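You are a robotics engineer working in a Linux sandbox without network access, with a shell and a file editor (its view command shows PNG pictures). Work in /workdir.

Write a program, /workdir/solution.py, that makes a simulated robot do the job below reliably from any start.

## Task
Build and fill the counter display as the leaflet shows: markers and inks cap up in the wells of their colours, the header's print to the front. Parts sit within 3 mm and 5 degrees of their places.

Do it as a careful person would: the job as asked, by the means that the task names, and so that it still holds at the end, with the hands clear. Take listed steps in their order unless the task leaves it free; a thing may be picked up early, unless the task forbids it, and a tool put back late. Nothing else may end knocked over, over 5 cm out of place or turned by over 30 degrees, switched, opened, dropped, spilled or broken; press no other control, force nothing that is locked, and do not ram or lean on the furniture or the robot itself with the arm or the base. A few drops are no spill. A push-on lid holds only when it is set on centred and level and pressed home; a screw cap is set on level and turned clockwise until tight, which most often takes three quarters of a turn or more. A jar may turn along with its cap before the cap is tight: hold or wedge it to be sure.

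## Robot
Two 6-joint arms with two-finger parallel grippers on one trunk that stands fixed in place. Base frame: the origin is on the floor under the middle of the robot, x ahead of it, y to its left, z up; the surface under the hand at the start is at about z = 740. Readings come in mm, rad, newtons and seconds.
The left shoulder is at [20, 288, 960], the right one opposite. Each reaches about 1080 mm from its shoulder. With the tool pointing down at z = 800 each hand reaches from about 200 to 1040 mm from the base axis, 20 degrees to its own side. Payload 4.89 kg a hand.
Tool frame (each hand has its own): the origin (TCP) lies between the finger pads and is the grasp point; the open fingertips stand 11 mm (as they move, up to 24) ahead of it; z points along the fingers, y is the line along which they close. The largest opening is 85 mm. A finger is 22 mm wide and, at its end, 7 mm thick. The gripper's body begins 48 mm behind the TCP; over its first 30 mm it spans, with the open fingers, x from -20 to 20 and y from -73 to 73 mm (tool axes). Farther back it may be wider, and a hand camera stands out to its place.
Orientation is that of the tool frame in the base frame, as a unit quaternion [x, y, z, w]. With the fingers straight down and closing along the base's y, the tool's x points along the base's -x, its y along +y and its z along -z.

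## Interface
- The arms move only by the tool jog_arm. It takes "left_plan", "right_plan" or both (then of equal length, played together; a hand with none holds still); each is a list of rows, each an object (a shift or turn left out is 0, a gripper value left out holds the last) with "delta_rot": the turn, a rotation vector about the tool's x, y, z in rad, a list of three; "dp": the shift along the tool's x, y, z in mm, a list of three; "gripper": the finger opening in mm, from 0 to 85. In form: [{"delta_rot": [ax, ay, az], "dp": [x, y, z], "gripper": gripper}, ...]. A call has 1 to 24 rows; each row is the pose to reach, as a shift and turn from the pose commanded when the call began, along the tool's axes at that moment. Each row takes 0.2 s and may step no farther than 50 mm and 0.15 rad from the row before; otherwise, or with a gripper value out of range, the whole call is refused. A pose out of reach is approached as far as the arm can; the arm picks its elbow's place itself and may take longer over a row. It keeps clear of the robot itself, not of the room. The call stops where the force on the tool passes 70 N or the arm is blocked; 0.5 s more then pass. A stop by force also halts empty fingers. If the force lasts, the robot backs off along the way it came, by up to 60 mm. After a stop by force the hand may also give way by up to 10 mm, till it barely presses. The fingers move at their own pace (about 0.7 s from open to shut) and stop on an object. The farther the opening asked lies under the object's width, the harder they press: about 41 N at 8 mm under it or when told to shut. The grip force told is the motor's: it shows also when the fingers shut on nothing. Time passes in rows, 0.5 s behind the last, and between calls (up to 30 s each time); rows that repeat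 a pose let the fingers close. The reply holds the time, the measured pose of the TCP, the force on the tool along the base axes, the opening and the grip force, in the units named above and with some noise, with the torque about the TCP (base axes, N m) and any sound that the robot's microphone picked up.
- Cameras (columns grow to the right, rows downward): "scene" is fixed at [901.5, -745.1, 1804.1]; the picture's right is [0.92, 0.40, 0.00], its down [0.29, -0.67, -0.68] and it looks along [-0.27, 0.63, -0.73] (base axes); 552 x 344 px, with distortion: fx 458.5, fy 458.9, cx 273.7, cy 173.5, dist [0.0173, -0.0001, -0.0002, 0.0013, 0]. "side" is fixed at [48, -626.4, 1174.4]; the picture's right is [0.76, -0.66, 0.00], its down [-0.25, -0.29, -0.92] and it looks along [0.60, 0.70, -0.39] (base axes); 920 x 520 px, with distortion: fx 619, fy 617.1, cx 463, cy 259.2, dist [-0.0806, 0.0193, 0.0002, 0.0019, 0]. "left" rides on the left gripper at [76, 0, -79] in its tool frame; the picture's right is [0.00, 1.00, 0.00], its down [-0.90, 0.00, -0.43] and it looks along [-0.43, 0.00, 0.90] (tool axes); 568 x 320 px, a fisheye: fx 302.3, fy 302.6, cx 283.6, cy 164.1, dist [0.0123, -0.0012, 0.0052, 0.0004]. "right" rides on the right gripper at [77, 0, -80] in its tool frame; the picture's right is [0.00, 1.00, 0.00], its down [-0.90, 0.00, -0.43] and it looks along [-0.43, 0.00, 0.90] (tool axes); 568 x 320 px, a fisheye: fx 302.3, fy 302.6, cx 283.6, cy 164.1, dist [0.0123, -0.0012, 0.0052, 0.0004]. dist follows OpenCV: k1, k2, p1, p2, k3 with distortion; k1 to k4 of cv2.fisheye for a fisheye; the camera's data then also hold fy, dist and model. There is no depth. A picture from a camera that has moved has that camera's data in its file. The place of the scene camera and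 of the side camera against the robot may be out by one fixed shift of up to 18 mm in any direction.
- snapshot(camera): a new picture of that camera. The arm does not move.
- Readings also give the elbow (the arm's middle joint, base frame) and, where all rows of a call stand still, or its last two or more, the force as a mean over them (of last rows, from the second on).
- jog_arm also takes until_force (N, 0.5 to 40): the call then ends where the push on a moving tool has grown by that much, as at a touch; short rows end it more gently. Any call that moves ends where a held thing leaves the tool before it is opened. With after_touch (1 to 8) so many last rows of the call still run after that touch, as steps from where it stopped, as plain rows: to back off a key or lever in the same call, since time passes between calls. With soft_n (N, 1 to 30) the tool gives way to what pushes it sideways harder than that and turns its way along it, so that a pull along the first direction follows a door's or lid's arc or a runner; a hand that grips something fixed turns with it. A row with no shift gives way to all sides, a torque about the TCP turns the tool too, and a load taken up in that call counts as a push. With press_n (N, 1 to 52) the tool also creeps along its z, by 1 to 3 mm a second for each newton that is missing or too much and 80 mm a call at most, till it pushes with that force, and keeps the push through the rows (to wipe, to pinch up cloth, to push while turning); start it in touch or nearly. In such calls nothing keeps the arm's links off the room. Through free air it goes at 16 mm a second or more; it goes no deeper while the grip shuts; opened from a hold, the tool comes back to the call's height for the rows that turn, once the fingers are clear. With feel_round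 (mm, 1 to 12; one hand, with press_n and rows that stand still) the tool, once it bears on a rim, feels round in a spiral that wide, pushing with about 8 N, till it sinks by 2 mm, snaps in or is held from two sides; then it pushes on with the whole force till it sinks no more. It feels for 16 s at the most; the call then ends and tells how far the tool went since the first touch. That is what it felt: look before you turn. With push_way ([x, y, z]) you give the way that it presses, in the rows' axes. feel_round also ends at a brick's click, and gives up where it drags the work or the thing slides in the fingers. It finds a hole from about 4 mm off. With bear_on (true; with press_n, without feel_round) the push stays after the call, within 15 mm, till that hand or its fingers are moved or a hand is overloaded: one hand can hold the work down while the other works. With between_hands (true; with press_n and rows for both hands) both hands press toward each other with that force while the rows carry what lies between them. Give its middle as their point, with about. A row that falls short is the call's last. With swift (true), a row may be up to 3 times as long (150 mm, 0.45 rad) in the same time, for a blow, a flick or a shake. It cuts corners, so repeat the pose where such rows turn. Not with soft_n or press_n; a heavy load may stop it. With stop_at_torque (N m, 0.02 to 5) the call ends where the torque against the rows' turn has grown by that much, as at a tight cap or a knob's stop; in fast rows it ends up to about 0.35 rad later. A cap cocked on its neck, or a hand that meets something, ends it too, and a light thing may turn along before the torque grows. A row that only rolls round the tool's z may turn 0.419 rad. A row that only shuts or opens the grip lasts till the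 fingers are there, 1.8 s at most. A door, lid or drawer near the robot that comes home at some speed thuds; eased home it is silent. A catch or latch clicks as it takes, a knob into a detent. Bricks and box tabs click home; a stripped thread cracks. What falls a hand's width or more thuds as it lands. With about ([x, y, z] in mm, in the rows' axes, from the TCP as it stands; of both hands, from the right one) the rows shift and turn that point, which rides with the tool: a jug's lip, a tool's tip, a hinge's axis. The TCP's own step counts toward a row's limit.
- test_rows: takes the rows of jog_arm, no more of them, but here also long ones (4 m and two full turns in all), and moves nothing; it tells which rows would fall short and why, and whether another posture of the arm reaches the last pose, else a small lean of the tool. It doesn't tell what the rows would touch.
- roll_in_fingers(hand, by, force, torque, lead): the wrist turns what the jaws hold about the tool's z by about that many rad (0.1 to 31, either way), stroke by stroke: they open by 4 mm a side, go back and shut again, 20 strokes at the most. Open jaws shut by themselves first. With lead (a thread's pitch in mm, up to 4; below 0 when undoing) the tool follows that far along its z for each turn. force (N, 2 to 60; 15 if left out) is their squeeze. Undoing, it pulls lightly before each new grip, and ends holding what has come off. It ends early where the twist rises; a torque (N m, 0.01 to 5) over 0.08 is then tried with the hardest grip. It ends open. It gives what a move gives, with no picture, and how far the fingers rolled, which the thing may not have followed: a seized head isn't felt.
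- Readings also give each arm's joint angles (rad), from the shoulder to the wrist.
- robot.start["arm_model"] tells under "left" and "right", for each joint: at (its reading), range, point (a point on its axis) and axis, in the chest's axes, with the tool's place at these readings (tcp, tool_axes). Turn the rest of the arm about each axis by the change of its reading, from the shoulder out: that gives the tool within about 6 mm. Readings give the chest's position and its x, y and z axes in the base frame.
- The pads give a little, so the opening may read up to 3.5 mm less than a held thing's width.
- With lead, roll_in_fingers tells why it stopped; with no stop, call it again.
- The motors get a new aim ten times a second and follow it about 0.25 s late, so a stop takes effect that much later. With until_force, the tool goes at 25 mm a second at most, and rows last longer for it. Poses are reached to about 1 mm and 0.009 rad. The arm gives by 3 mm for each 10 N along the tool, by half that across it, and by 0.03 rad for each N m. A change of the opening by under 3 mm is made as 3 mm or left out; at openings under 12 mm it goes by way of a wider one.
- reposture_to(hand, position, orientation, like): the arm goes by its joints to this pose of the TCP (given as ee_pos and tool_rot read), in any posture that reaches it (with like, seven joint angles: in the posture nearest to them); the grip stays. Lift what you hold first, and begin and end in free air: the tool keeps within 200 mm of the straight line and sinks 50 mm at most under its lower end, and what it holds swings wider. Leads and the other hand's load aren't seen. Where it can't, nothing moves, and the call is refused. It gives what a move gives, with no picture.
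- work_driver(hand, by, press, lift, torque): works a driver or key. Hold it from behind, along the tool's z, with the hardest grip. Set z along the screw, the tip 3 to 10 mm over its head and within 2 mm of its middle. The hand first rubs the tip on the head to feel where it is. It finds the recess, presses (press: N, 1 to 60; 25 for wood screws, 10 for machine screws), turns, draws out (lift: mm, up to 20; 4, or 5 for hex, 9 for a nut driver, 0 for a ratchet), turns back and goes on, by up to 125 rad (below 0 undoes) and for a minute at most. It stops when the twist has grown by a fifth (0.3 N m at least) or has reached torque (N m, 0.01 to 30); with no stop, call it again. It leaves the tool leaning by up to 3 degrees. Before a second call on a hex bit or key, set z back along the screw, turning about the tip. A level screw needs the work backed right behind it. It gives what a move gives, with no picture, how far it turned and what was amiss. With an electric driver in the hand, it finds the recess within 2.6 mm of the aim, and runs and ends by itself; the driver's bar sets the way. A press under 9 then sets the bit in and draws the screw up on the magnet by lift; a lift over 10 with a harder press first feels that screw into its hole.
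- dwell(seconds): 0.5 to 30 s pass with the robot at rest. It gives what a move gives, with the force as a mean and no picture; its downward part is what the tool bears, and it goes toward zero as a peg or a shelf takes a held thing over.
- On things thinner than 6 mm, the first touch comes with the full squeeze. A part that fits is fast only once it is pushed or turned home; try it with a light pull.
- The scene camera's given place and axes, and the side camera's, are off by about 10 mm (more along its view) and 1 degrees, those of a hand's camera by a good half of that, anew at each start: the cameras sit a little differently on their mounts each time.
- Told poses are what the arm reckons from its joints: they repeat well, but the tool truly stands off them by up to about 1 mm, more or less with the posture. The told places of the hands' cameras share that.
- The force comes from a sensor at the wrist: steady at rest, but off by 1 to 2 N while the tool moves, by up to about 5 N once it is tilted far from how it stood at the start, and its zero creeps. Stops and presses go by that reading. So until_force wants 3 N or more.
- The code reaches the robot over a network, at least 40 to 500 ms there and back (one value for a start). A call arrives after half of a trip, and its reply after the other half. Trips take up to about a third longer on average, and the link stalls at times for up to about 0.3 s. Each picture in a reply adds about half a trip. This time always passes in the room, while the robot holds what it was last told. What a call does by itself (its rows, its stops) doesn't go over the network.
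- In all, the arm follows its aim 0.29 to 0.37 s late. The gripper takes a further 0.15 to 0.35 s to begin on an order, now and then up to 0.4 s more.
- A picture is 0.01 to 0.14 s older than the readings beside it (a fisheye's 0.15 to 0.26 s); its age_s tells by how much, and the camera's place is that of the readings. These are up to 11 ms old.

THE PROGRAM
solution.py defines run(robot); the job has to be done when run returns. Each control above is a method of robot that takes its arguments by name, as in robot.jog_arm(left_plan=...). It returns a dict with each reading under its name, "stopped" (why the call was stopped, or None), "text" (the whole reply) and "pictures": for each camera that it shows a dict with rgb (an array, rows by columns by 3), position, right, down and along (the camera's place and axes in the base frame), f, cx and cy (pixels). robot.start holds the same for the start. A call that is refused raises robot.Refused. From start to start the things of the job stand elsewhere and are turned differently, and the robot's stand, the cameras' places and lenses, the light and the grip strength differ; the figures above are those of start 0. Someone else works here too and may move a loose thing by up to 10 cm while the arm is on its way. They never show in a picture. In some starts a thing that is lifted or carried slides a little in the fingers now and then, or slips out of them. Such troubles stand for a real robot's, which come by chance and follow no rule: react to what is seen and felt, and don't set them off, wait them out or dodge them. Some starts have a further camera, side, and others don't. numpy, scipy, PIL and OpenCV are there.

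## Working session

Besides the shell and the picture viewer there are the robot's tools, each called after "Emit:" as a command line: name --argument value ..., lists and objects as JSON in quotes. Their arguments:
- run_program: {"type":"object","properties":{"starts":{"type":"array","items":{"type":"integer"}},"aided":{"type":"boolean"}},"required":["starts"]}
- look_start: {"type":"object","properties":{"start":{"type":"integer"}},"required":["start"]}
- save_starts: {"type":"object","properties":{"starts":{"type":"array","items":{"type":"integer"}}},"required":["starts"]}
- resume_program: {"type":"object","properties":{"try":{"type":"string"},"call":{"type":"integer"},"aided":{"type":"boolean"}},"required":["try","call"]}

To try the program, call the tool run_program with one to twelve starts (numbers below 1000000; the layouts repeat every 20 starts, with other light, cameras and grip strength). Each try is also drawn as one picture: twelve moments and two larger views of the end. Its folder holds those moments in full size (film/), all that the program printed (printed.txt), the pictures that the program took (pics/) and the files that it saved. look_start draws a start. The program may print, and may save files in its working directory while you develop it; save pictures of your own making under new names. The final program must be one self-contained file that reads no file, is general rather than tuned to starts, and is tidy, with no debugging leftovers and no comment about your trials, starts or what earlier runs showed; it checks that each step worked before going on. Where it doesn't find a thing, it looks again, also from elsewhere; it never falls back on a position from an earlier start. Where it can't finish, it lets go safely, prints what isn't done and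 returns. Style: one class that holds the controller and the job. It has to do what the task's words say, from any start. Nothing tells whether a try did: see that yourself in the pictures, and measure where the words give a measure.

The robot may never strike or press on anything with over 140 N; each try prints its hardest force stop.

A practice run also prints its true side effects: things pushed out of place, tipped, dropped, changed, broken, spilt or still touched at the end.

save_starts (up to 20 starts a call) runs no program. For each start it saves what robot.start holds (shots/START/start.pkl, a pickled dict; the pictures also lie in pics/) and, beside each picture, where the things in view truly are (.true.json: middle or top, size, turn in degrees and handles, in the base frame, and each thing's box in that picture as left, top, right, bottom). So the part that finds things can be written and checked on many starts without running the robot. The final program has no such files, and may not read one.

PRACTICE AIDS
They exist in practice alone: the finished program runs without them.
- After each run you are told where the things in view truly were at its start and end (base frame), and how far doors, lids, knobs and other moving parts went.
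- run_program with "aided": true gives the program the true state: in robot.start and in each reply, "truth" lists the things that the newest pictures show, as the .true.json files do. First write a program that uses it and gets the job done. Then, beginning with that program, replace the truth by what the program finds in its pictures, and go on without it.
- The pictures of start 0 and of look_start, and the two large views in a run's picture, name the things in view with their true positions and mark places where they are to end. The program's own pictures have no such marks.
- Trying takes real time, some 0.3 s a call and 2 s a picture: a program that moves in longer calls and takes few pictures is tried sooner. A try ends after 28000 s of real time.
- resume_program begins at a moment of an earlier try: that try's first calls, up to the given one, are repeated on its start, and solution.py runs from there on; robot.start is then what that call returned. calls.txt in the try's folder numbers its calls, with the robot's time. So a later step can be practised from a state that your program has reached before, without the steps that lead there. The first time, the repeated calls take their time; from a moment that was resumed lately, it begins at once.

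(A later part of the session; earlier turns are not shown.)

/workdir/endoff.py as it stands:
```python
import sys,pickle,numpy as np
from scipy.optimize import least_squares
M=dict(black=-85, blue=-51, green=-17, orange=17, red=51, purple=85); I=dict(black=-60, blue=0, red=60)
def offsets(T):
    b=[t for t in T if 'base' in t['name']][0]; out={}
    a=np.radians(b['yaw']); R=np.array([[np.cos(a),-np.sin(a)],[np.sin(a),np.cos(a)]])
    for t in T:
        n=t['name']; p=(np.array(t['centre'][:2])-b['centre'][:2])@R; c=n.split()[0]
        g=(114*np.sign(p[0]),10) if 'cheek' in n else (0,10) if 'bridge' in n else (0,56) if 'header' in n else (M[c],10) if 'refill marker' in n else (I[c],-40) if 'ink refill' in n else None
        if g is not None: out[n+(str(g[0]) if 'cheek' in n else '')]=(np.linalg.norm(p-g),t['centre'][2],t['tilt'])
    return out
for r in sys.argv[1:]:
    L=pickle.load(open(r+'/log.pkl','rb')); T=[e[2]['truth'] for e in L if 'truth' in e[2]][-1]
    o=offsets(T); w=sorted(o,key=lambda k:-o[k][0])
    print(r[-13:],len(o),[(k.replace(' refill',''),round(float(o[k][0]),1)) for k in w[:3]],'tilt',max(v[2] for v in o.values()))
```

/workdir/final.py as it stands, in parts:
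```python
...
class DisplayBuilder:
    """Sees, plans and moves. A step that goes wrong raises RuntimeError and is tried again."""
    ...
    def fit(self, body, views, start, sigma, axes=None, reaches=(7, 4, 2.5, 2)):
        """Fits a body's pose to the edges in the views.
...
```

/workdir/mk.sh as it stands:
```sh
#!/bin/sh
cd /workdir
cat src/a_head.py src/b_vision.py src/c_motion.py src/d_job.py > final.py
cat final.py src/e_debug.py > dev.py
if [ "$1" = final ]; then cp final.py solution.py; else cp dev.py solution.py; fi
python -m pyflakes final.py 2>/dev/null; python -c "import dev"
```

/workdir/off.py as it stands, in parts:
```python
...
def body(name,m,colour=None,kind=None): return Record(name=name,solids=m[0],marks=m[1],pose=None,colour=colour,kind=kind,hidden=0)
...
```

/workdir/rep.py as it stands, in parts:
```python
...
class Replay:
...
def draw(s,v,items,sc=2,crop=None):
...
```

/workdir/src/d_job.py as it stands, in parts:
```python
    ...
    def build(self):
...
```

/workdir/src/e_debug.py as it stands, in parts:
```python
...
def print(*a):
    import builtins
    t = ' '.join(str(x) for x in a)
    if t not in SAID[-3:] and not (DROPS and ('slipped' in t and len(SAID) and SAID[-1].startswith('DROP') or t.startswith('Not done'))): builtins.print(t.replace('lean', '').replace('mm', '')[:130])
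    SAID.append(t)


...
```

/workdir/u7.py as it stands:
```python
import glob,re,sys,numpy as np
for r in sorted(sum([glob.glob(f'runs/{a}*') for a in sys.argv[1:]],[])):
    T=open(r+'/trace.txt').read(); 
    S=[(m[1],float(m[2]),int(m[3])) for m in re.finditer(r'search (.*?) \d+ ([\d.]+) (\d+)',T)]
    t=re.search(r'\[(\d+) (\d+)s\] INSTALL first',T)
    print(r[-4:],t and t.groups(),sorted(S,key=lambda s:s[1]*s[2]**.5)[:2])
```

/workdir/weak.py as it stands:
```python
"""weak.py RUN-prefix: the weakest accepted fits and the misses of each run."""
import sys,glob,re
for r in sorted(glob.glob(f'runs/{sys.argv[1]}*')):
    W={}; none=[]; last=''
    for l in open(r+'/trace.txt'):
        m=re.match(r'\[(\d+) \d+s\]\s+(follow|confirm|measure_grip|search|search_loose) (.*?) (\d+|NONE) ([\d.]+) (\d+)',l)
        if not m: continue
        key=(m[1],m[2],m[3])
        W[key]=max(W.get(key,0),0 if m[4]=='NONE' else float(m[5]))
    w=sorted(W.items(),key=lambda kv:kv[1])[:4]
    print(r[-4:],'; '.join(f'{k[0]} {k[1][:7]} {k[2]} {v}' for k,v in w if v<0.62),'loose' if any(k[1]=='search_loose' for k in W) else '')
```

Emit:
run_program --starts '[1090,1091,1092,1093,1094,1095,1096,1097,1098,1099,1100,1101]' --aided true

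```text
start 1090: the program ran to its end; ended at 1144 s after 629 calls; force stops 0; side effects: none; picture: runs/035_start1090/film.png
truly, at the start (base frame, mm): white display base middle [500.0, 26.0, 752.0], turned -23.0 degrees; teal side cheek middle [570.0, 345.0, 783.0], turned -90.0 degrees; teal side cheek middle [570.0, 255.0, 783.0], turned -90.0 degrees; printed header board middle [618.0, 300.0, 844.0], turned -90.0 degrees; teal marker bridge middle [430.0, 305.0, 759.0], turned -90.0 degrees; black refill marker middle [612.0, -290.0, 811.0], turned -90.0 degrees; blue refill marker middle [557.0, -345.0, 811.0], turned -90.0 degrees; green refill marker middle [557.0, -235.0, 811.0], turned -90.0 degrees; orange refill marker middle [612.0, -345.0, 811.0], turned -90.0 degrees; red refill marker middle [612.0, -235.0, 811.0], turned -90.0 degrees; purple refill marker middle [557.0, -290.0, 811.0], turned -90.0 degrees; black ink refill middle [443.0, -357.0, 777.0], turned -97.0 degrees; blue ink refill middle [458.0, -238.0, 777.0], turned -97.0 degrees; red ink refill middle [451.0, -297.0, 777.0], turned -97.0 degrees; leaflet middle [802.0, -91.0, 873.0], turned -94.0 degrees; ink bottle tray middle [451.0, -297.0, 746.0], turned -97.0 degrees
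truly, at the end (base frame, mm): white display base middle [500.0, 26.0, 752.0], turned -23.0 degrees; teal side cheek middle [399.0, 80.0, 785.0], turned -113.0 degrees; teal side cheek middle [609.0, -10.0, 785.0], turned -113.0 degrees; printed header board middle [521.0, 77.0, 846.0], turned -23.0 degrees; teal marker bridge middle [504.0, 34.0, 815.0], turned 157.0 degrees; black refill marker middle [425.0, 69.0, 813.0], turned -8.0 degrees; blue refill marker middle [457.0, 54.0, 813.0], turned -53.0 degrees; green refill marker middle [489.0, 41.0, 813.0], turned -143.0 degrees; orange refill marker middle [520.0, 28.0, 813.0], turned -99.0 degrees; red refill marker middle [552.0, 15.0, 813.0], turned -99.0 degrees; purple refill marker middle [583.0, 1.0, 813.0], turned -98.0 degrees; black ink refill middle [429.0, 13.0, 779.0], turned -31.0 degrees; blue ink refill middle [485.0, -12.0, 779.0], turned -19.0 degrees; red ink refill middle [540.0, -35.0, 779.0], turned -30.0 degrees; ink bottle tray middle [451.0, -297.0, 746.0], turned -97.0 degrees
header tries 1 -2.0/-4.0 -1.3/-1.8 -0.6/-0.8
The display is built and filled.

start 1091: the program ran to its end; ended at 850 s after 596 calls; force stops 0; side effects: none; picture: runs/035_start1091/film.png
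truly, at the start (base frame, mm): white display base middle [589.0, 18.0, 752.0], turned -86.0 degrees; teal side cheek middle [620.0, 345.0, 783.0], turned -90.0 degrees; teal side cheek middle [620.0, 255.0, 783.0], turned -90.0 degrees; printed header board middle [668.0, 300.0, 844.0], turned -90.0 degrees; teal marker bridge middle [480.0, 305.0, 759.0], turned -90.0 degrees; black refill marker middle [662.0, -290.0, 811.0], turned -90.0 degrees; blue refill marker middle [607.0, -345.0, 811.0], turned -90.0 degrees; green refill marker middle [607.0, -235.0, 811.0], turned -90.0 degrees; orange refill marker middle [662.0, -345.0, 811.0], turned -90.0 degrees; red refill marker middle [662.0, -235.0, 811.0], turned -90.0 degrees; purple refill marker middle [607.0, -290.0, 811.0], turned -90.0 degrees; black ink refill middle [481.0, -310.0, 777.0], turned -80.0 degrees; blue ink refill middle [461.0, -192.0, 777.0], turned -80.0 degrees; red ink refill middle [471.0, -251.0, 777.0], turned -80.0 degrees; ink bottle tray middle [471.0, -251.0, 746.0], turned -80.0 degrees; leaflet middle [851.0, 56.0, 873.0], turned -78.0 degrees
truly, at the end (base frame, mm): white display base middle [589.0, 18.0, 752.0], turned -86.0 degrees; teal side cheek middle [607.0, -95.0, 785.0], turned -176.0 degrees; teal side cheek middle [593.0, 132.0, 785.0], turned -176.0 degrees; printed header board middle [644.0, 21.0, 846.0], turned -86.0 degrees; teal marker bridge middle [599.0, 18.0, 815.0], turned 94.0 degrees; black refill marker middle [594.0, 103.0, 813.0], turned -12.0 degrees; blue refill marker middle [596.0, 69.0, 813.0], turned 34.0 degrees; green refill marker middle [598.0, 35.0, 813.0], turned -65.0 degrees; orange refill marker middle [599.0, 1.0, 813.0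], turned -11.0 degrees; red refill marker middle [603.0, -33.0, 813.0], turned -22.0 degrees; purple refill marker middle [605.0, -67.0, 813.0], turned -23.0 degrees; black ink refill middle [546.0, 76.0, 779.0], turned -93.0 degrees; blue ink refill middle [550.0, 16.0, 779.0], turned -81.0 degrees; red ink refill middle [553.0, -44.0, 779.0], turned -79.0 degrees; ink bottle tray middle [471.0, -251.0, 746.0], turned -80.0 degrees
bridge tries 1 slid6
purple marker tries 1 slid5
header tries 2 -2.1/-2.9 -0.7/-0.9
The display is built and filled.

start 1092: the program ran to its end; ended at 836 s after 589 calls; force stops 0; side effects: none; picture: runs/035_start1092/film.png
truly, at the start (base frame, mm): white display base middle [483.0, 57.0, 752.0], turned -48.0 degrees; teal side cheek middle [570.0, 395.0, 783.0], turned -90.0 degrees; teal side cheek middle [570.0, 305.0, 783.0], turned -90.0 degrees; printed header board middle [618.0, 350.0, 844.0], turned -90.0 degrees; teal marker bridge middle [430.0, 355.0, 759.0], turned -90.0 degrees; black refill marker middle [612.0, -240.0, 811.0], turned -90.0 degrees; blue refill marker middle [557.0, -295.0, 811.0], turned -90.0 degrees; green refill marker middle [557.0, -185.0, 811.0], turned -90.0 degrees; orange refill marker middle [612.0, -295.0, 811.0], turned -90.0 degrees; red refill marker middle [612.0, -185.0, 811.0], turned -90.0 degrees; purple refill marker middle [557.0, -240.0, 811.0], turned -90.0 degrees; black ink refill middle [445.0, -274.0, 777.0], turned -97.0 degrees; blue ink refill middle [460.0, -155.0, 777.0], turned -97.0 degrees; red ink refill middle [453.0, -214.0, 777.0], turned -97.0 degrees; leaflet middle [795.0, 29.0, 873.0], turned -88.0 degrees; ink bottle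 tray middle [453.0, -214.0, 746.0], turned -97.0 degrees
truly, at the end (base frame, mm): white display base middle [483.0, 57.0, 752.0], turned -48.0 degrees; teal side cheek middle [415.0, 149.0, 785.0], turned -138.0 degrees; teal side cheek middle [566.0, -22.0, 785.0], turned -138.0 degrees; printed header board middle [524.0, 93.0, 846.0], turned -48.0 degrees; teal marker bridge middle [491.0, 64.0, 815.0], turned 132.0 degrees; black refill marker middle [434.0, 127.0, 813.0], turned -83.0 degrees; blue refill marker middle [456.0, 102.0, 813.0], turned -79.0 degrees; green refill marker middle [479.0, 76.0, 813.0], turned -169.0 degrees; orange refill marker middle [502.0, 50.0, 813.0], turned -124.0 degrees; red refill marker middle [524.0, 25.0, 813.0], turned -139.0 degrees; purple refill marker middle [547.0, -1.0, 813.0], turned -124.0 degrees; black ink refill middle [413.0, 75.0, 779.0], turned -57.0 degrees; blue ink refill middle [452.0, 30.0, 779.0], turned -96.0 degrees; red ink refill middle [493.0, -15.0, 779.0], turned -65.0 degrees; ink bottle tray middle [453.0, -214.0, 746.0], turned -97.0 degrees
header tries 1 -2.4/-3.6 -1.0/-1.4
The display is built and filled.

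start 1093: the program ran to its end; ended at 984 s after 583 calls; force stops 0; side effects: none; picture: runs/035_start1093/film.png
truly, at the start (base frame, mm): white display base middle [528.0, -33.0, 752.0], turned -5.0 degrees; teal side cheek middle [620.0, 395.0, 783.0], turned -90.0 degrees; teal side cheek middle [620.0, 305.0, 783.0], turned -90.0 degrees; printed header board middle [668.0, 350.0, 844.0], turned -90.0 degrees; teal marker bridge middle [480.0, 355.0, 759.0], turned -90.0 degrees; black refill marker middle [663.0, -240.0, 811.0], turned -90.0 degrees; blue refill marker middle [608.0, -295.0, 811.0], turned -90.0 degrees; green refill marker middle [608.0, -185.0, 811.0], turned -90.0 degrees; orange refill marker middle [663.0, -295.0, 811.0], turned -90.0 degrees; red refill marker middle [663.0, -185.0, 811.0], turned -90.0 degrees; purple refill marker middle [608.0, -240.0, 811.0], turned -90.0 degrees; black ink refill middle [527.0, -328.0, 777.0], turned -75.0 degrees; blue ink refill middle [495.0, -212.0, 777.0], turned -75.0 degrees; red ink refill middle [511.0, -270.0, 777.0], turned -75.0 degrees; ink bottle tray middle [511.0, -270.0, 746.0], turned -75.0 degrees; leaflet middle [806.0, 137.0, 873.0], turned -87.0 degrees
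truly, at the end (base frame, mm): white display base middle [529.0, -33.0, 752.0], turned -5.0 degrees; teal side cheek middle [416.0, -12.0, 785.0], turned -95.0 degrees; teal side cheek middle [643.0, -33.0, 785.0], turned -95.0 degrees; printed header board middle [534.0, 22.0, 846.0], turned -5.0 degrees; teal marker bridge middle [530.0, -23.0, 815.0], turned 175.0 degrees; black refill marker middle [446.0, -16.0, 813.0], turned -95.0 degrees; blue refill marker middle [479.0, -19.0, 813.0], turned -35.0 degrees; green refill marker middle [512.0, -22.0, 813.0], turned -125.0 degrees; orange refill marker middle [547.0, -25.0, 813.0], turned -69.0 degrees; red refill marker middle [580.0, -28.0, 813.0], turned -94.0 degrees; purple refill marker middle [614.0, -31.0, 813.0], turned -80.0 degrees; black ink refill middle [466.0, -67.0, 779.0], turned 39.0 degrees; blue ink refill middle [525.0, -73.0, 779.0], turned 1.0 degrees; red ink refill middle [586.0, -78.0, 779.0], turned 10.0 degrees; ink bottle tray middle [511.0, -270.0, 746.0], turned -75.0 degrees
first cheek tries 1 slid4
orange marker tries 1 slid3 slid4
header tries 1 -2.3/-2.8 -0.8/-0.8
The display is built and filled.

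start 1094: the program ran to its end; ended at 838 s after 606 calls; force stops 0; side effects: none; picture: runs/035_start1094/film.png
truly, at the start (base frame, mm): white display base middle [555.0, -39.0, 752.0], turned 126.0 degrees; teal side cheek middle [570.0, 295.0, 783.0], turned -90.0 degrees; teal side cheek middle [570.0, 205.0, 783.0], turned -90.0 degrees; printed header board middle [618.0, 250.0, 844.0], turned -90.0 degrees; teal marker bridge middle [430.0, 255.0, 759.0], turned -90.0 degrees; black refill marker middle [613.0, -340.0, 811.0], turned -90.0 degrees; blue refill marker middle [558.0, -395.0, 811.0], turned -90.0 degrees; green refill marker middle [558.0, -285.0, 811.0], turned -90.0 degrees; orange refill marker middle [613.0, -395.0, 811.0], turned -90.0 degrees; red refill marker middle [613.0, -285.0, 811.0], turned -90.0 degrees; purple refill marker middle [558.0, -340.0, 811.0], turned -90.0 degrees; black ink refill middle [364.0, -384.0, 777.0], turned -91.0 degrees; blue ink refill middle [366.0, -264.0, 777.0], turned -91.0 degrees; red ink refill middle [365.0, -324.0, 777.0], turned -91.0 degrees; ink bottle tray middle [365.0, -324.0, 746.0], turned -91.0 degrees; leaflet middle [855.0, -60.0, 873.0], turned -94.0 degrees
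truly, at the end (base frame, mm): white display base middle [555.0, -39.0, 752.0], turned 126.0 degrees; teal side cheek middle [615.0, -137.0, 785.0], turned -144.0 degrees; teal side cheek middle [480.0, 47.0, 785.0], turned -144.0 degrees; printed header board middle [512.0, -72.0, 846.0], turned 126.0 degrees; teal marker bridge middle [547.0, -45.0, 815.0], turned -54.0 degrees; black refill marker middle [597.0, -115.0, 813.0], turned -24.0 degrees; blue refill marker middle [576.0, -86.0, 813.0], turned -69.0 degrees; green refill marker middle [557.0, -58.0, 813.0], turned -84.0 degrees; orange refill marker middle [537.0, -32.0, 813.0], turned -98.0 degrees; red refill marker middle [517.0, -3.0, 813.0], turned -114.0 degrees; purple refill marker middle [496.0, 24.0, 813.0], turned -129.0 degrees; black ink refill middle [623.0, -64.0, 779.0], turned 176.0 degrees; blue ink refill middle [587.0, -16.0, 779.0], turned 136.0 degrees; red ink refill middle [553.0, 33.0, 779.0], turned 161.0 degrees; ink bottle tray middle [365.0, -324.0, 746.0], turned -91.0 degrees
first cheek tries 1 push4
header tries 1 2.0/3.2 -1.1/-1.8
The display is built and filled.

start 1095: the program ran to its end; ended at 1092 s after 601 calls; force stops 0; side effects: none; picture: runs/035_start1095/film.png
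truly, at the start (base frame, mm): white display base middle [500.0, 47.0, 752.0], turned 45.0 degrees; teal side cheek middle [570.0, 395.0, 783.0], turned -90.0 degrees; teal side cheek middle [570.0, 305.0, 783.0], turned -90.0 degrees; printed header board middle [618.0, 350.0, 844.0], turned -90.0 degrees; teal marker bridge middle [430.0, 355.0, 759.0], turned -90.0 degrees; black refill marker middle [612.0, -240.0, 811.0], turned -90.0 degrees; blue refill marker middle [557.0, -295.0, 811.0], turned -90.0 degrees; green refill marker middle [557.0, -185.0, 811.0], turned -90.0 degrees; orange refill marker middle [612.0, -295.0, 811.0], turned -90.0 degrees; red refill marker middle [612.0, -185.0, 811.0], turned -90.0 degrees; purple refill marker middle [557.0, -240.0, 811.0], turned -90.0 degrees; black ink refill middle [386.0, -315.0, 777.0], turned -112.0 degrees; blue ink refill middle [431.0, -204.0, 777.0], turned -112.0 degrees; red ink refill middle [408.0, -260.0, 777.0], turned -112.0 degrees; ink bottle tray middle [408.0, -260.0, 746.0], turned -112.0 degrees; leaflet middle [804.0, 68.0, 873.0], turned -102.0 degrees
truly, at the end (base frame, mm): white display base middle [500.0, 47.0, 752.0], turned 45.0 degrees; teal side cheek middle [573.0, 135.0, 785.0], turned -45.0 degrees; teal side cheek middle [413.0, -28.0, 785.0], turned -45.0 degrees; printed header board middle [461.0, 85.0, 846.0], turned 45.0 degrees; teal marker bridge middle [493.0, 53.0, 815.0], turned -135.0 degrees; black refill marker middle [432.0, -7.0, 813.0], turned -104.0 degrees; blue refill marker middle [456.0, 17.0, 813.0], turned -22.0 degrees; green refill marker middle [480.0, 41.0, 813.0], turned -104.0 degrees; orange refill marker middle [504.0, 65.0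, 813.0], turned -49.0 degrees; red refill marker middle [529.0, 89.0, 813.0], turned -73.0 degrees; purple refill marker middle [552.0, 114.0, 813.0], turned -52.0 degrees; black ink refill middle [486.0, -24.0, 779.0], turned 29.0 degrees; blue ink refill middle [528.0, 18.0, 779.0], turned -2.0 degrees; red ink refill middle [571.0, 61.0, 779.0], turned 17.0 degrees; ink bottle tray middle [408.0, -260.0, 746.0], turned -112.0 degrees
first cheek tries 1 slid3
second cheek tries 1 slid5
header tries 1 slid5 slid4 2.4/3.4 -0.8/-1.6
The display is built and filled.

start 1096: the program ran to its end; ended at 1097 s after 635 calls; force stops 0; side effects: none; picture: runs/035_start1096/film.png
truly, at the start (base frame, mm): white display base middle [544.0, 8.0, 752.0], turned 75.0 degrees; teal side cheek middle [520.0, 345.0, 783.0], turned -90.0 degrees; teal side cheek middle [520.0, 255.0, 783.0], turned -90.0 degrees; printed header board middle [568.0, 300.0, 844.0], turned -90.0 degrees; teal marker bridge middle [380.0, 305.0, 759.0], turned -90.0 degrees; black refill marker middle [563.0, -290.0, 811.0], turned -90.0 degrees; blue refill marker middle [508.0, -345.0, 811.0], turned -90.0 degrees; green refill marker middle [508.0, -235.0, 811.0], turned -90.0 degrees; orange refill marker middle [563.0, -345.0, 811.0], turned -90.0 degrees; red refill marker middle [563.0, -235.0, 811.0], turned -90.0 degrees; purple refill marker middle [508.0, -290.0, 811.0], turned -90.0 degrees; black ink refill middle [356.0, -344.0, 777.0], turned -120.0 degrees; blue ink refill middle [416.0, -240.0, 777.0], turned -120.0 degrees; red ink refill middle [386.0, -292.0, 777.0], turned -120.0 degrees; leaflet middle [779.0, -41.0, 873.0], turned -94.0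 degrees; ink bottle tray middle [386.0, -292.0, 746.0], turned -120.0 degrees
truly, at the end (base frame, mm): white display base middle [544.0, 8.0, 752.0], turned 75.0 degrees; teal side cheek middle [563.0, 121.0, 785.0], turned -15.0 degrees; teal side cheek middle [505.0, -100.0, 785.0], turned 165.0 degrees; printed header board middle [490.0, 21.0, 846.0], turned 76.0 degrees; teal marker bridge middle [534.0, 10.0, 815.0], turned 76.0 degrees; black refill marker middle [511.0, -73.0, 813.0], turned -15.0 degrees; blue refill marker middle [521.0, -39.0, 813.0], turned 16.0 degrees; green refill marker middle [529.0, -7.0, 813.0], turned -74.0 degrees; orange refill marker middle [538.0, 26.0, 813.0], turned -29.0 degrees; red refill marker middle [546.0, 60.0, 813.0], turned -16.0 degrees; purple refill marker middle [556.0, 92.0, 813.0], turned -30.0 degrees; black ink refill middle [567.0, -60.0, 779.0], turned 119.0 degrees; blue ink refill middle [582.0, -2.0, 779.0], turned 30.0 degrees; red ink refill middle [596.0, 56.0, 779.0], turned 43.0 degrees; ink bottle tray middle [386.0, -292.0, 746.0], turned -120.0 degrees
first cheek tries 1 slid6
header tries 1 -0.7/-0.5
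The display is built and filled.

start 1097: the program ran to its end; ended at 1014 s after 615 calls; force stops 0; side effects: none; picture: runs/035_start1097/film.png
truly, at the start (base frame, mm): white display base middle [572.0, 41.0, 752.0], turned 115.0 degrees; teal side cheek middle [570.0, 395.0, 783.0], turned -90.0 degrees; teal side cheek middle [570.0, 305.0, 783.0], turned -90.0 degrees; printed header board middle [618.0, 350.0, 844.0], turned -90.0 degrees; teal marker bridge middle [430.0, 355.0, 759.0], turned -90.0 degrees; black refill marker middle [613.0, -240.0, 811.0], turned -90.0 degrees; blue refill marker middle [558.0, -295.0, 811.0], turned -90.0 degrees; green refill marker middle [558.0, -185.0, 811.0], turned -90.0 degrees; orange refill marker middle [613.0, -295.0, 811.0], turned -90.0 degrees; red refill marker middle [613.0, -185.0, 811.0], turned -90.0 degrees; purple refill marker middle [558.0, -240.0, 811.0], turned -90.0 degrees; black ink refill middle [448.0, -309.0, 777.0], turned -88.0 degrees; blue ink refill middle [444.0, -189.0, 777.0], turned -88.0 degrees; red ink refill middle [446.0, -249.0, 777.0], turned -88.0 degrees; ink bottle tray middle [446.0, -249.0, 746.0], turned -88.0 degrees; leaflet middle [829.0, -33.0, 873.0], turned -94.0 degrees
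truly, at the end (base frame, mm): white display base middle [572.0, 41.0, 752.0], turned 115.0 degrees; teal side cheek middle [611.0, -67.0, 785.0], turned -155.0 degrees; teal side cheek middle [515.0, 140.0, 785.0], turned -155.0 degrees; printed header board middle [522.0, 17.0, 846.0], turned 115.0 degrees; teal marker bridge middle [563.0, 36.0, 815.0], turned 115.0 degrees; black refill marker middle [598.0, -41.0, 813.0], turned -110.0 degrees; blue refill marker middle [584.0, -9.0, 813.0], turned -79.0 degrees; green refill marker middle [570.0, 20.0, 813.0], turned -49.0 degrees; orange refill marker middle [555.0, 52.0, 813.0], turned 3.0 degrees; red refill marker middle [540.0, 83.0, 813.0], turned -5.0 degrees; purple refill marker middle [528.0, 113.0, 813.0], turned 10.0 degrees; black ink refill middle [634.0, 4.0, 779.0], turned 97.0 degrees; blue ink refill middle [608.0, 57.0, 779.0], turned 106.0 degrees; red ink refill middle [584.0, 113.0, 779.0], turned 106.0 degrees; ink bottle tray middle [446.0, -249.0, 746.0], turned -88.0 degrees
bridge tries 1 slid5 slid6
header tries 1 -2.2/-4.1 -2.1/-3.7 -0.4/-0.5
The display is built and filled.

start 1098: the program ran to its end; ended at 947 s after 638 calls; force stops 0; side effects: none; picture: runs/035_start1098/film.png
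truly, at the start (base frame, mm): white display base middle [452.0, 64.0, 752.0], turned -17.0 degrees; teal side cheek middle [470.0, 395.0, 783.0], turned -90.0 degrees; teal side cheek middle [470.0, 305.0, 783.0], turned -90.0 degrees; printed header board middle [518.0, 350.0, 844.0], turned -90.0 degrees; teal marker bridge middle [330.0, 355.0, 759.0], turned -90.0 degrees; black refill marker middle [513.0, -240.0, 811.0], turned -90.0 degrees; blue refill marker middle [458.0, -295.0, 811.0], turned -90.0 degrees; green refill marker middle [458.0, -185.0, 811.0], turned -90.0 degrees; orange refill marker middle [513.0, -295.0, 811.0], turned -90.0 degrees; red refill marker middle [513.0, -185.0, 811.0], turned -90.0 degrees; purple refill marker middle [458.0, -240.0, 811.0], turned -90.0 degrees; black ink refill middle [375.0, -221.0, 777.0], turned -64.0 degrees; blue ink refill middle [322.0, -113.0, 777.0], turned -64.0 degrees; red ink refill middle [348.0, -167.0, 777.0], turned -64.0 degrees; leaflet middle [732.0, -6.0, 873.0], turned -92.0 degrees; ink bottle tray middle [348.0, -167.0, 746.0], turned -64.0 degrees
truly, at the end (base frame, mm): white display base middle [452.0, 64.0, 752.0], turned -17.0 degrees; teal side cheek middle [564.0, 39.0, 785.0], turned -107.0 degrees; teal side cheek middle [346.0, 108.0, 785.0], turned -107.0 degrees; printed header board middle [469.0, 117.0, 846.0], turned -17.0 degrees; teal marker bridge middle [455.0, 73.0, 815.0], turned 162.0 degrees; black refill marker middle [373.0, 99.0, 813.0], turned -93.0 degrees; blue refill marker middle [406.0, 90.0, 813.0], turned -47.0 degrees; green refill marker middle [438.0, 79.0, 813.0], turned -137.0 degrees; orange refill marker middle [470.0, 68.0, 813.0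], turned -94.0 degrees; red refill marker middle [503.0, 58.0, 813.0], turned -108.0 degrees; purple refill marker middle [536.0, 48.0, 813.0], turned -93.0 degrees; black ink refill middle [384.0, 44.0, 779.0], turned -22.0 degrees; blue ink refill middle [440.0, 26.0, 779.0], turned -16.0 degrees; red ink refill middle [497.0, 9.0, 779.0], turned -11.0 degrees; ink bottle tray middle [348.0, -167.0, 746.0], turned -64.0 degrees
header tries 1 -2.0/-3.5 -2.0/-3.5 -1.9/-3.5 -1.9/-3.5 0.1/-0.3
The display is built and filled.

start 1099: the program ran to its end; ended at 1100 s after 641 calls; force stops 0; side effects: none; picture: runs/035_start1099/film.png
truly, at the start (base frame, mm): white display base middle [378.0, -47.0, 752.0], turned 52.0 degrees; teal side cheek middle [470.0, 295.0, 783.0], turned -90.0 degrees; teal side cheek middle [470.0, 205.0, 783.0], turned -90.0 degrees; printed header board middle [518.0, 250.0, 844.0], turned -90.0 degrees; teal marker bridge middle [330.0, 255.0, 759.0], turned -90.0 degrees; black refill marker middle [512.0, -340.0, 811.0], turned -90.0 degrees; blue refill marker middle [457.0, -395.0, 811.0], turned -90.0 degrees; green refill marker middle [457.0, -285.0, 811.0], turned -90.0 degrees; orange refill marker middle [512.0, -395.0, 811.0], turned -90.0 degrees; red refill marker middle [512.0, -285.0, 811.0], turned -90.0 degrees; purple refill marker middle [457.0, -340.0, 811.0], turned -90.0 degrees; black ink refill middle [337.0, -429.0, 777.0], turned -104.0 degrees; blue ink refill middle [366.0, -313.0, 777.0], turned -104.0 degrees; red ink refill middle [351.0, -371.0, 777.0], turned -104.0 degrees; leaflet middle [704.0, -114.0, 873.0], turned -75.0 degrees; ink bottle tray middle [351.0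, -371.0, 746.0], turned -104.0 degrees
truly, at the end (base frame, mm): white display base middle [378.0, -47.0, 752.0], turned 52.0 degrees; teal side cheek middle [441.0, 48.0, 785.0], turned -38.0 degrees; teal side cheek middle [300.0, -131.0, 785.0], turned 142.0 degrees; printed header board middle [335.0, -14.0, 846.0], turned 52.0 degrees; teal marker bridge middle [370.0, -41.0, 815.0], turned -128.0 degrees; black refill marker middle [317.0, -109.0, 813.0], turned -8.0 degrees; blue refill marker middle [338.0, -82.0, 813.0], turned -8.0 degrees; green refill marker middle [359.0, -55.0, 813.0], turned -97.0 degrees; orange refill marker middle [380.0, -28.0, 813.0], turned -38.0 degrees; red refill marker middle [401.0, -2.0, 813.0], turned -53.0 degrees; purple refill marker middle [421.0, 25.0, 813.0], turned -38.0 degrees; black ink refill middle [372.0, -119.0, 779.0], turned 124.0 degrees; blue ink refill middle [409.0, -72.0, 779.0], turned 59.0 degrees; red ink refill middle [446.0, -24.0, 779.0], turned 93.0 degrees; ink bottle tray middle [351.0, -371.0, 746.0], turned -104.0 degrees
bridge tries 1 push3
header tries 1 -2.2/-4.0 -0.6/-1.8
The display is built and filled.

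start 1100: the program ran to its end; ended at 962 s after 650 calls; force stops 0; side effects: none; picture: runs/035_start1100/film.png
truly, at the start (base frame, mm): white display base middle [553.0, 16.0, 752.0], turned -50.0 degrees; teal side cheek middle [620.0, 395.0, 783.0], turned -90.0 degrees; teal side cheek middle [620.0, 305.0, 783.0], turned -90.0 degrees; printed header board middle [668.0, 350.0, 844.0], turned -90.0 degrees; teal marker bridge middle [480.0, 355.0, 759.0], turned -90.0 degrees; black refill marker middle [662.0, -240.0, 811.0], turned -90.0 degrees; blue refill marker middle [607.0, -295.0, 811.0], turned -90.0 degrees; green refill marker middle [607.0, -185.0, 811.0], turned -90.0 degrees; orange refill marker middle [662.0, -295.0, 811.0], turned -90.0 degrees; red refill marker middle [662.0, -185.0, 811.0], turned -90.0 degrees; purple refill marker middle [607.0, -240.0, 811.0], turned -90.0 degrees; black ink refill middle [445.0, -344.0, 777.0], turned -97.0 degrees; blue ink refill middle [459.0, -224.0, 777.0], turned -97.0 degrees; red ink refill middle [452.0, -284.0, 777.0], turned -97.0 degrees; leaflet middle [863.0, 157.0, 873.0], turned -101.0 degrees; ink bottle tray middle [452.0, -284.0, 746.0], turned -97.0 degrees
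truly, at the end (base frame, mm): white display base middle [553.0, 16.0, 752.0], turned -50.0 degrees; teal side cheek middle [486.0, 110.0, 785.0], turned -139.0 degrees; teal side cheek middle [634.0, -64.0, 785.0], turned -139.0 degrees; printed header board middle [595.0, 52.0, 846.0], turned -50.0 degrees; teal marker bridge middle [560.0, 23.0, 815.0], turned 130.0 degrees; black refill marker middle [504.0, 87.0, 813.0], turned -95.0 degrees; blue refill marker middle [527.0, 60.0, 813.0], turned -80.0 degrees; green refill marker middle [548.0, 36.0, 813.0], turned -169.0 degrees; orange refill marker middle [571.0, 9.0, 813.0], turned -109.0 degrees; red refill marker middle [593.0, -16.0, 813.0], turned -138.0 degrees; purple refill marker middle [616.0, -42.0, 813.0], turned -133.0 degrees; black ink refill middle [484.0, 36.0, 779.0], turned -56.0 degrees; blue ink refill middle [522.0, -9.0, 779.0], turned -46.0 degrees; red ink refill middle [560.0, -55.0, 779.0], turned -57.0 degrees; ink bottle tray middle [452.0, -284.0, 746.0], turned -97.0 degrees
first cheek tries 1 slid3
header tries 1 -2.0/-3.5 -2.0/-3.5 -2.1/-3.5 2.1/3.5 -0.5/-0.7
The display is built and filled.

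start 1101: the program ran to its end; ended at 973 s after 599 calls; force stops 0; side effects: none; picture: runs/035_start1101/film.png
truly, at the start (base frame, mm): white display base middle [459.0, -69.0, 752.0], turned 91.0 degrees; teal side cheek middle [570.0, 295.0, 783.0], turned -90.0 degrees; teal side cheek middle [570.0, 205.0, 783.0], turned -90.0 degrees; printed header board middle [618.0, 250.0, 844.0], turned -90.0 degrees; teal marker bridge middle [430.0, 255.0, 759.0], turned -90.0 degrees; black refill marker middle [612.0, -340.0, 811.0], turned -90.0 degrees; blue refill marker middle [557.0, -395.0, 811.0], turned -90.0 degrees; green refill marker middle [557.0, -285.0, 811.0], turned -90.0 degrees; orange refill marker middle [612.0, -395.0, 811.0], turned -90.0 degrees; red refill marker middle [612.0, -285.0, 811.0], turned -90.0 degrees; purple refill marker middle [557.0, -340.0, 811.0], turned -90.0 degrees; black ink refill middle [466.0, -386.0, 777.0], turned -63.0 degrees; blue ink refill middle [411.0, -279.0, 777.0], turned -63.0 degrees; red ink refill middle [439.0, -332.0, 777.0], turned -63.0 degrees; ink bottle tray middle [439.0, -332.0, 746.0], turned -63.0 degrees; leaflet middle [771.0, -175.0, 873.0], turned -82.0 degrees
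truly, at the end (base frame, mm): white display base middle [459.0, -69.0, 752.0], turned 91.0 degrees; teal side cheek middle [451.0, -183.0, 785.0], turned -179.0 degrees; teal side cheek middle [448.0, 45.0, 785.0], turned -179.0 degrees; printed header board middle [405.0, -70.0, 846.0], turned 91.0 degrees; teal marker bridge middle [450.0, -69.0, 815.0], turned -89.0 degrees; black refill marker middle [451.0, -155.0, 813.0], turned -29.0 degrees; blue refill marker middle [451.0, -121.0, 813.0], turned 31.0 degrees; green refill marker middle [450.0, -87.0, 813.0], turned 31.0 degrees; orange refill marker middle [449.0, -53.0, 813.0], turned 1.0 degrees; red refill marker middle [449.0, -19.0, 813.0], turned -13.0 degrees; purple refill marker middle [448.0, 15.0, 813.0], turned -14.0 degrees; black ink refill middle [500.0, -128.0, 779.0], turned 137.0 degrees; blue ink refill middle [499.0, -68.0, 779.0], turned 113.0 degrees; red ink refill middle [497.0, -8.0, 779.0], turned 123.0 degrees; ink bottle tray middle [439.0, -332.0, 746.0], turned -63.0 degrees
header tries 1 -2.2/-4.0 -0.9/-2.0
The display is built and filled.
```

```bash
cd /workdir; python endoff.py runs/035* | cut -c1-90; python weak.py 035 | cut -c1-120; python u7.py 035 | cut -c1-70; grep -c NONE runs/035*/trace.txt | tr '\n' ' '
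```

```text
035_start1090 13 [('blue ink', 1.3), ('purple marker', 1.3), ('teal marker bridge', 1.2)] 
035_start1091 13 [('teal side cheek-114.0', 2.0), ('black ink', 1.4), ('orange marker', 1.
035_start1092 13 [('printed header board', 1.6), ('purple marker', 1.6), ('blue ink', 1.3)
035_start1093 13 [('teal side cheek-114.0', 1.1), ('green marker', 1.0), ('black marker', 
035_start1094 13 [('printed header board', 2.3), ('black marker', 1.4), ('teal side cheek-
035_start1095 13 [('printed header board', 1.7), ('teal side cheek-114.0', 1.6), ('orange 
035_start1096 13 [('red ink', 2.2), ('black marker', 2.0), ('red marker', 1.5)] tilt 1
035_start1097 13 [('red marker', 1.4), ('green marker', 1.4), ('red ink', 1.3)] tilt 1
035_start1098 13 [('blue marker', 1.5), ('orange marker', 1.3), ('black ink', 1.3)] tilt 0
035_start1099 13 [('printed header board', 1.9), ('purple marker', 1.8), ('red marker', 1.
035_start1100 13 [('black marker', 2.1), ('green marker', 1.8), ('blue marker', 1.7)] tilt
035_start1101 13 [('printed header board', 2.0), ('blue marker', 1.4), ('red marker', 1.2)
1090 193 measure bridge 0.42; 196 measure bridge 0.49; 280 confirm blue marker 0.58; 313 confirm green marker 0.58 
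1091 544 measure header 0; 179 measure bridge 0.55; 182 measure bridge 0.56; 405 confirm purple marker 0.58 
1092 276 confirm blue marker 0.55; 189 measure bridge 0.56; 193 measure bridge 0.57; 302 measure green marker 0.61 
1093 223 measure black marker 0.49; 214 measure black marker 0.5; 220 measure black marker 0.52; 256 measure blue marker
1094 273 confirm blue marker 0.49; 183 measure bridge 0.55; 186 measure bridge 0.56; 447 measure black ink 0.57 
1095 448 measure black ink 0.58; 547 measure header 0.58; 265 measure blue marker 0.61 
1096 192 measure bridge 0.42; 198 measure bridge 0.46; 525 measure blue ink 0.53; 285 measure blue marker 0.61 
1097 393 measure purple marker 0.54; 185 measure bridge 0.56; 217 measure black marker 0.56; 118 measure first cheek 0.5
1098 447 measure black ink 0.59; 260 measure blue marker 0.61 
1099 507 measure blue ink 0.53; 471 measure black ink 0.57; 194 measure bridge 0.59; 189 measure bridge 0.6 
1100 253 measure blue marker 0.45; 267 confirm blue marker 0.46; 256 measure blue marker 0.49; 310 confirm green marker 
1101 261 measure blue marker 0.49; 177 measure bridge 0.51; 255 measure blue marker 0.57; 172 measure bridge 0.61 
1090 ('89', '128') [('black ink', 0.69, 80), ('blue marker', 0.78, 71)
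1091 ('89', '93') [('second cheek', 0.89, 57), ('first cheek', 0.91, 5
1092 ('89', '93') [('orange marker', 0.84, 72), ('blue marker', 0.82, 
1093 ('90', '117') [('second cheek', 0.91, 58), ('orange marker', 0.83
1094 ('89', '90') [('second cheek', 0.86, 54), ('black ink', 0.71, 82)
1095 ('90', '127') [('second cheek', 0.86, 57), ('black ink', 0.75, 84
1096 ('89', '118') [('red ink', 0.67, 72), ('orange marker', 0.81, 70)
1097 ('90', '109') [('black ink', 0.74, 86), ('red ink', 0.75, 84)]
1098 ('89', '99') [('blue marker', 0.83, 69), ('red ink', 0.78, 84)]
1099 ('103', '137') [('blue marker', 0.75, 57), ('black ink', 0.73, 66
1100 ('90', '99') [('black ink', 0.67, 76), ('red ink', 0.71, 82)]
1101 ('90', '108') [('purple marker', 0.74, 68), ('black ink', 0.71, 7
runs/035_start1090/trace.txt:15 runs/035_start1091/trace.txt:18 runs/035_start1092/trace.txt:14 runs/035_start1093/trace.txt:11 runs/035_start1094/trace.txt:12 runs/035_start1095/trace.txt:12 runs/035_start1096/trace.txt:9 runs/035_start1097/trace.txt:9 runs/035_start1098/trace.txt:8 runs/035_start1099/trace.txt:12 runs/035_start1100/trace.txt:16 runs/035_start1101/trace.txt:10 
```

```bash
cd /workdir; cat > u8.py <<'EOF'
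from rep import *
class Spy(Debug):
    def best_fit(s,body,views,starts,sigma,axes=None):
        r=DisplayBuilder.best_fit(s,body,views,starts,sigma,axes)
        if len(s.robot.log) in s.want and len(starts)==1 and (len(s.robot.log),) not in s.done:
            s.done.add((len(s.robot.log),)); q=r or s.fit(body,views,starts[0],sigma,axes); print(len(s.robot.log),body.name,q.share,q.count)
            for v in views: ims.append(draw(s,v,[(body,q.pose)],2,(214,0,354,320)))
        return r
ims=[]
for a in sys.argv[1:]:
    run,w=a.split(':'); w=list(map(int,w.split(',')))
    d=Spy(Replay(run,max(w)+1)); d.lines=[]; d.want=w; d.done=set()
    try: d.build()
    except End: pass
cv2.imwrite('m.png',np.hstack(ims))
EOF
python u8.py 035_start1100:267,310 035_start1094:273 | grep -v "tries\|replay"; grep -A22 "INSTALL header" runs/035_start1091/trace.txt | cut -c1-110 | tail -17
```

```text
267 blue marker 0.4595959595959596 91
310 green marker 0.5389221556886228 90
273 blue marker 0.48627450980392156 124
[531 763s]    measure_grip header 1 0.97 118 err [-0.4  0.1 -0. ] tilt 0.2/0
[531 763s]    slide 0.1 [  0.7   0.5 182.6] y 0.53
[544 774s]    base left 0.98 130 [589.5  18.4 739.9] -86.6
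[544 774s]    base right 0.96 175 [590.9  17.2 739.8] -86.2
[544 774s]    measure_grip header NONE 0.36 71 True err [-1.   0.6 -0.4] tilt 0.2/0
[544 774s]    measure_grip header NONE 0.37 73 True err [-1.   0.6 -0.3] tilt 0.2/0
[544 774s]    slide 0.1 [  0.7   0.5 182.6] y 0.53
[552 788s]    base left 0.97 113 [589.   18.2 739.8] -86.6
[552 788s]    base right 0.95 173 [590.8  17.2 739.8] -86.2
[552 788s]    measure_grip header 1 0.75 325 err [-1.3  0.2  0.8] tilt 0.2/0
[552 788s]    measure_grip header 11 0.75 324 err [-1.3  0.2  0.8] tilt 0.2/0
[552 788s]    slide -0.8 [  0.7  -0.1 181.7] y -0.17
[557 795s]   touch [ 0.7 -0.2 24.8] [0.7, -0.6, 1.3] 
[560 796s]    base left 1.0 113 [589.1  18.3 739.7] -86.6
[560 796s]    base right 0.93 171 [590.9  17.2 739.8] -86.2
[560 796s]    measure_grip header 3 0.75 321 err [-0.8  0.   0.5] tilt 0.3/0
[560 796s]    measure_grip header 11 0.75 320 err [-0.8  0.1  0.5] tilt 0.3/0
```

View /workdir/m.png

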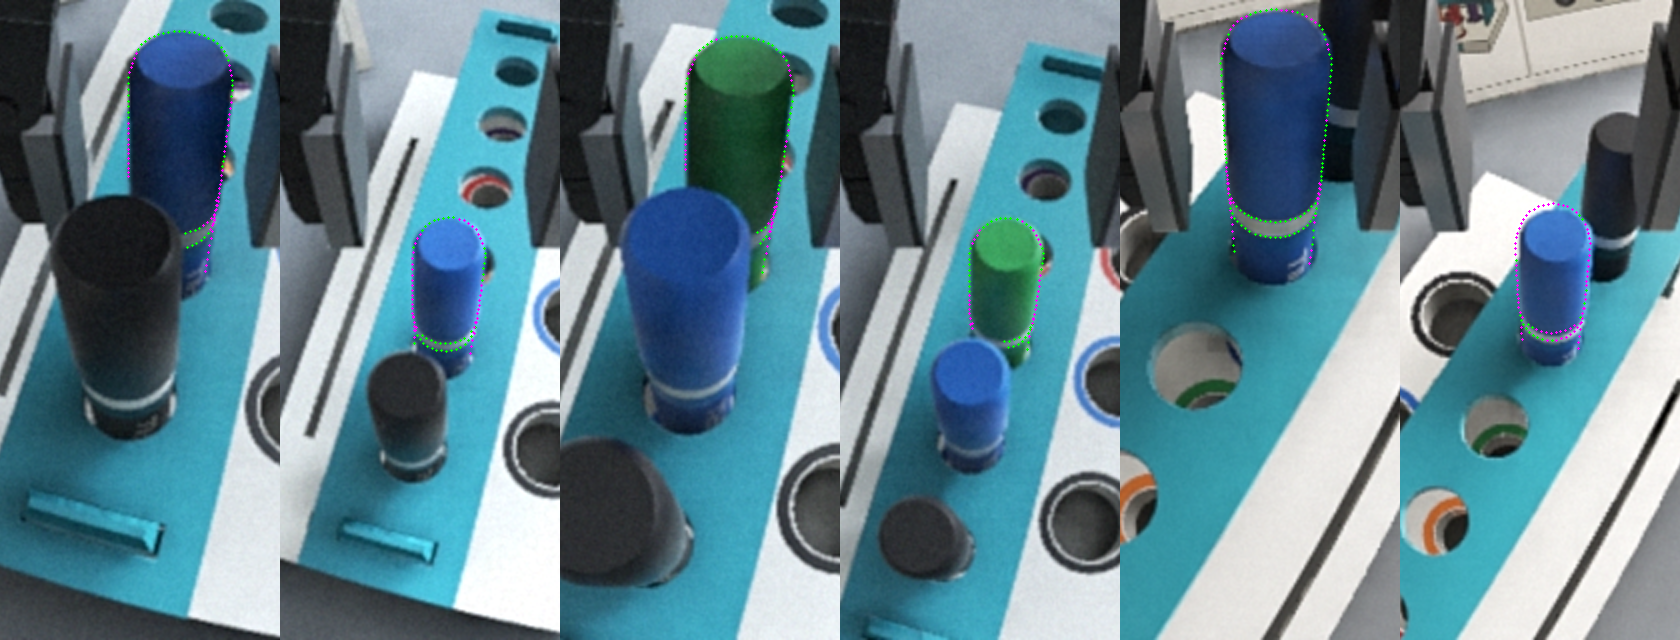

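```bash
cd /workdir; cp -r src src_bak_035; ./mk.sh final; python - <<'EOF'
import ast,re,collections
s=open('solution.py').read(); t=ast.parse(s)
names=[n.name for n in ast.walk(t) if isinstance(n,(ast.FunctionDef,ast.ClassDef))]+[a.asname or a.name for n in ast.walk(t) if isinstance(n,(ast.Import,ast.ImportFrom)) for a in n.names]+[x.id for n in t.body if isinstance(n,ast.Assign) for x in n.targets]
print('unused',[n for n in names if len(re.findall(r'\b'+n+r'\b',s))<2])
for f in ast.walk(t):
    if isinstance(f,ast.FunctionDef):
        st={n.id for n in ast.walk(f) if isinstance(n,ast.Name) and isinstance(n.ctx,ast.Store)}|{a.arg for a in f.args.args}; ld={n.id for n in ast.walk(f) if isinstance(n,ast.Name) and isinstance(n.ctx,ast.Load)}
        if st-ld-{'_'}: print(f.name,st-ld-{'_'})
print(re.findall(r'open\(|pickle|truth|imread|imwrite',s), max(map(len,s.splitlines())), len(s.splitlines()))
EOF
grep -n "#" solution.py | grep -v -- "-----" | cut -c1-140; md5sum solution.py
```

```text
unused ['__init__']
[] 120 1489
25:# The display, in the frame of its base; its front is toward -y.
32:# Sideways shifts with which a part is tried in an opening.
35:# Weights of red, green, blue and of the least of them, whose sum is higher inside a thing of that colour.
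40:# Middle and half width of each colour's hue.
398:            # A side face is as white as the top, so only its lower edge counts, and only if it shows wide.
541:        # Patches wider than any part, such as shadows or the floor, don't count.
551:                # Shadows pass for black too, so the white label has to tell.
830:        # Near the shoulder, the elbow folds to its end unless the hand goes higher.
966:            # It shows only edge-on, and it may lean either way.
1039:        # The base fits well only once it is known what the part hides of it.
1077:            # The small rise keeps a thin plate from passing between the points.
1209:                # Gripped at a lean, it would bind in its slot.
1229:        # The pads have centred and squared the part; the rest of the miss stays.
1352:            # A marker would only pivot in the fingers if it were moved round on a rim.
1356:                # If that slide was misjudged, the part still stands on a rim.
2764404b43e8fb2cee699c898a8817b7  solution.py
```

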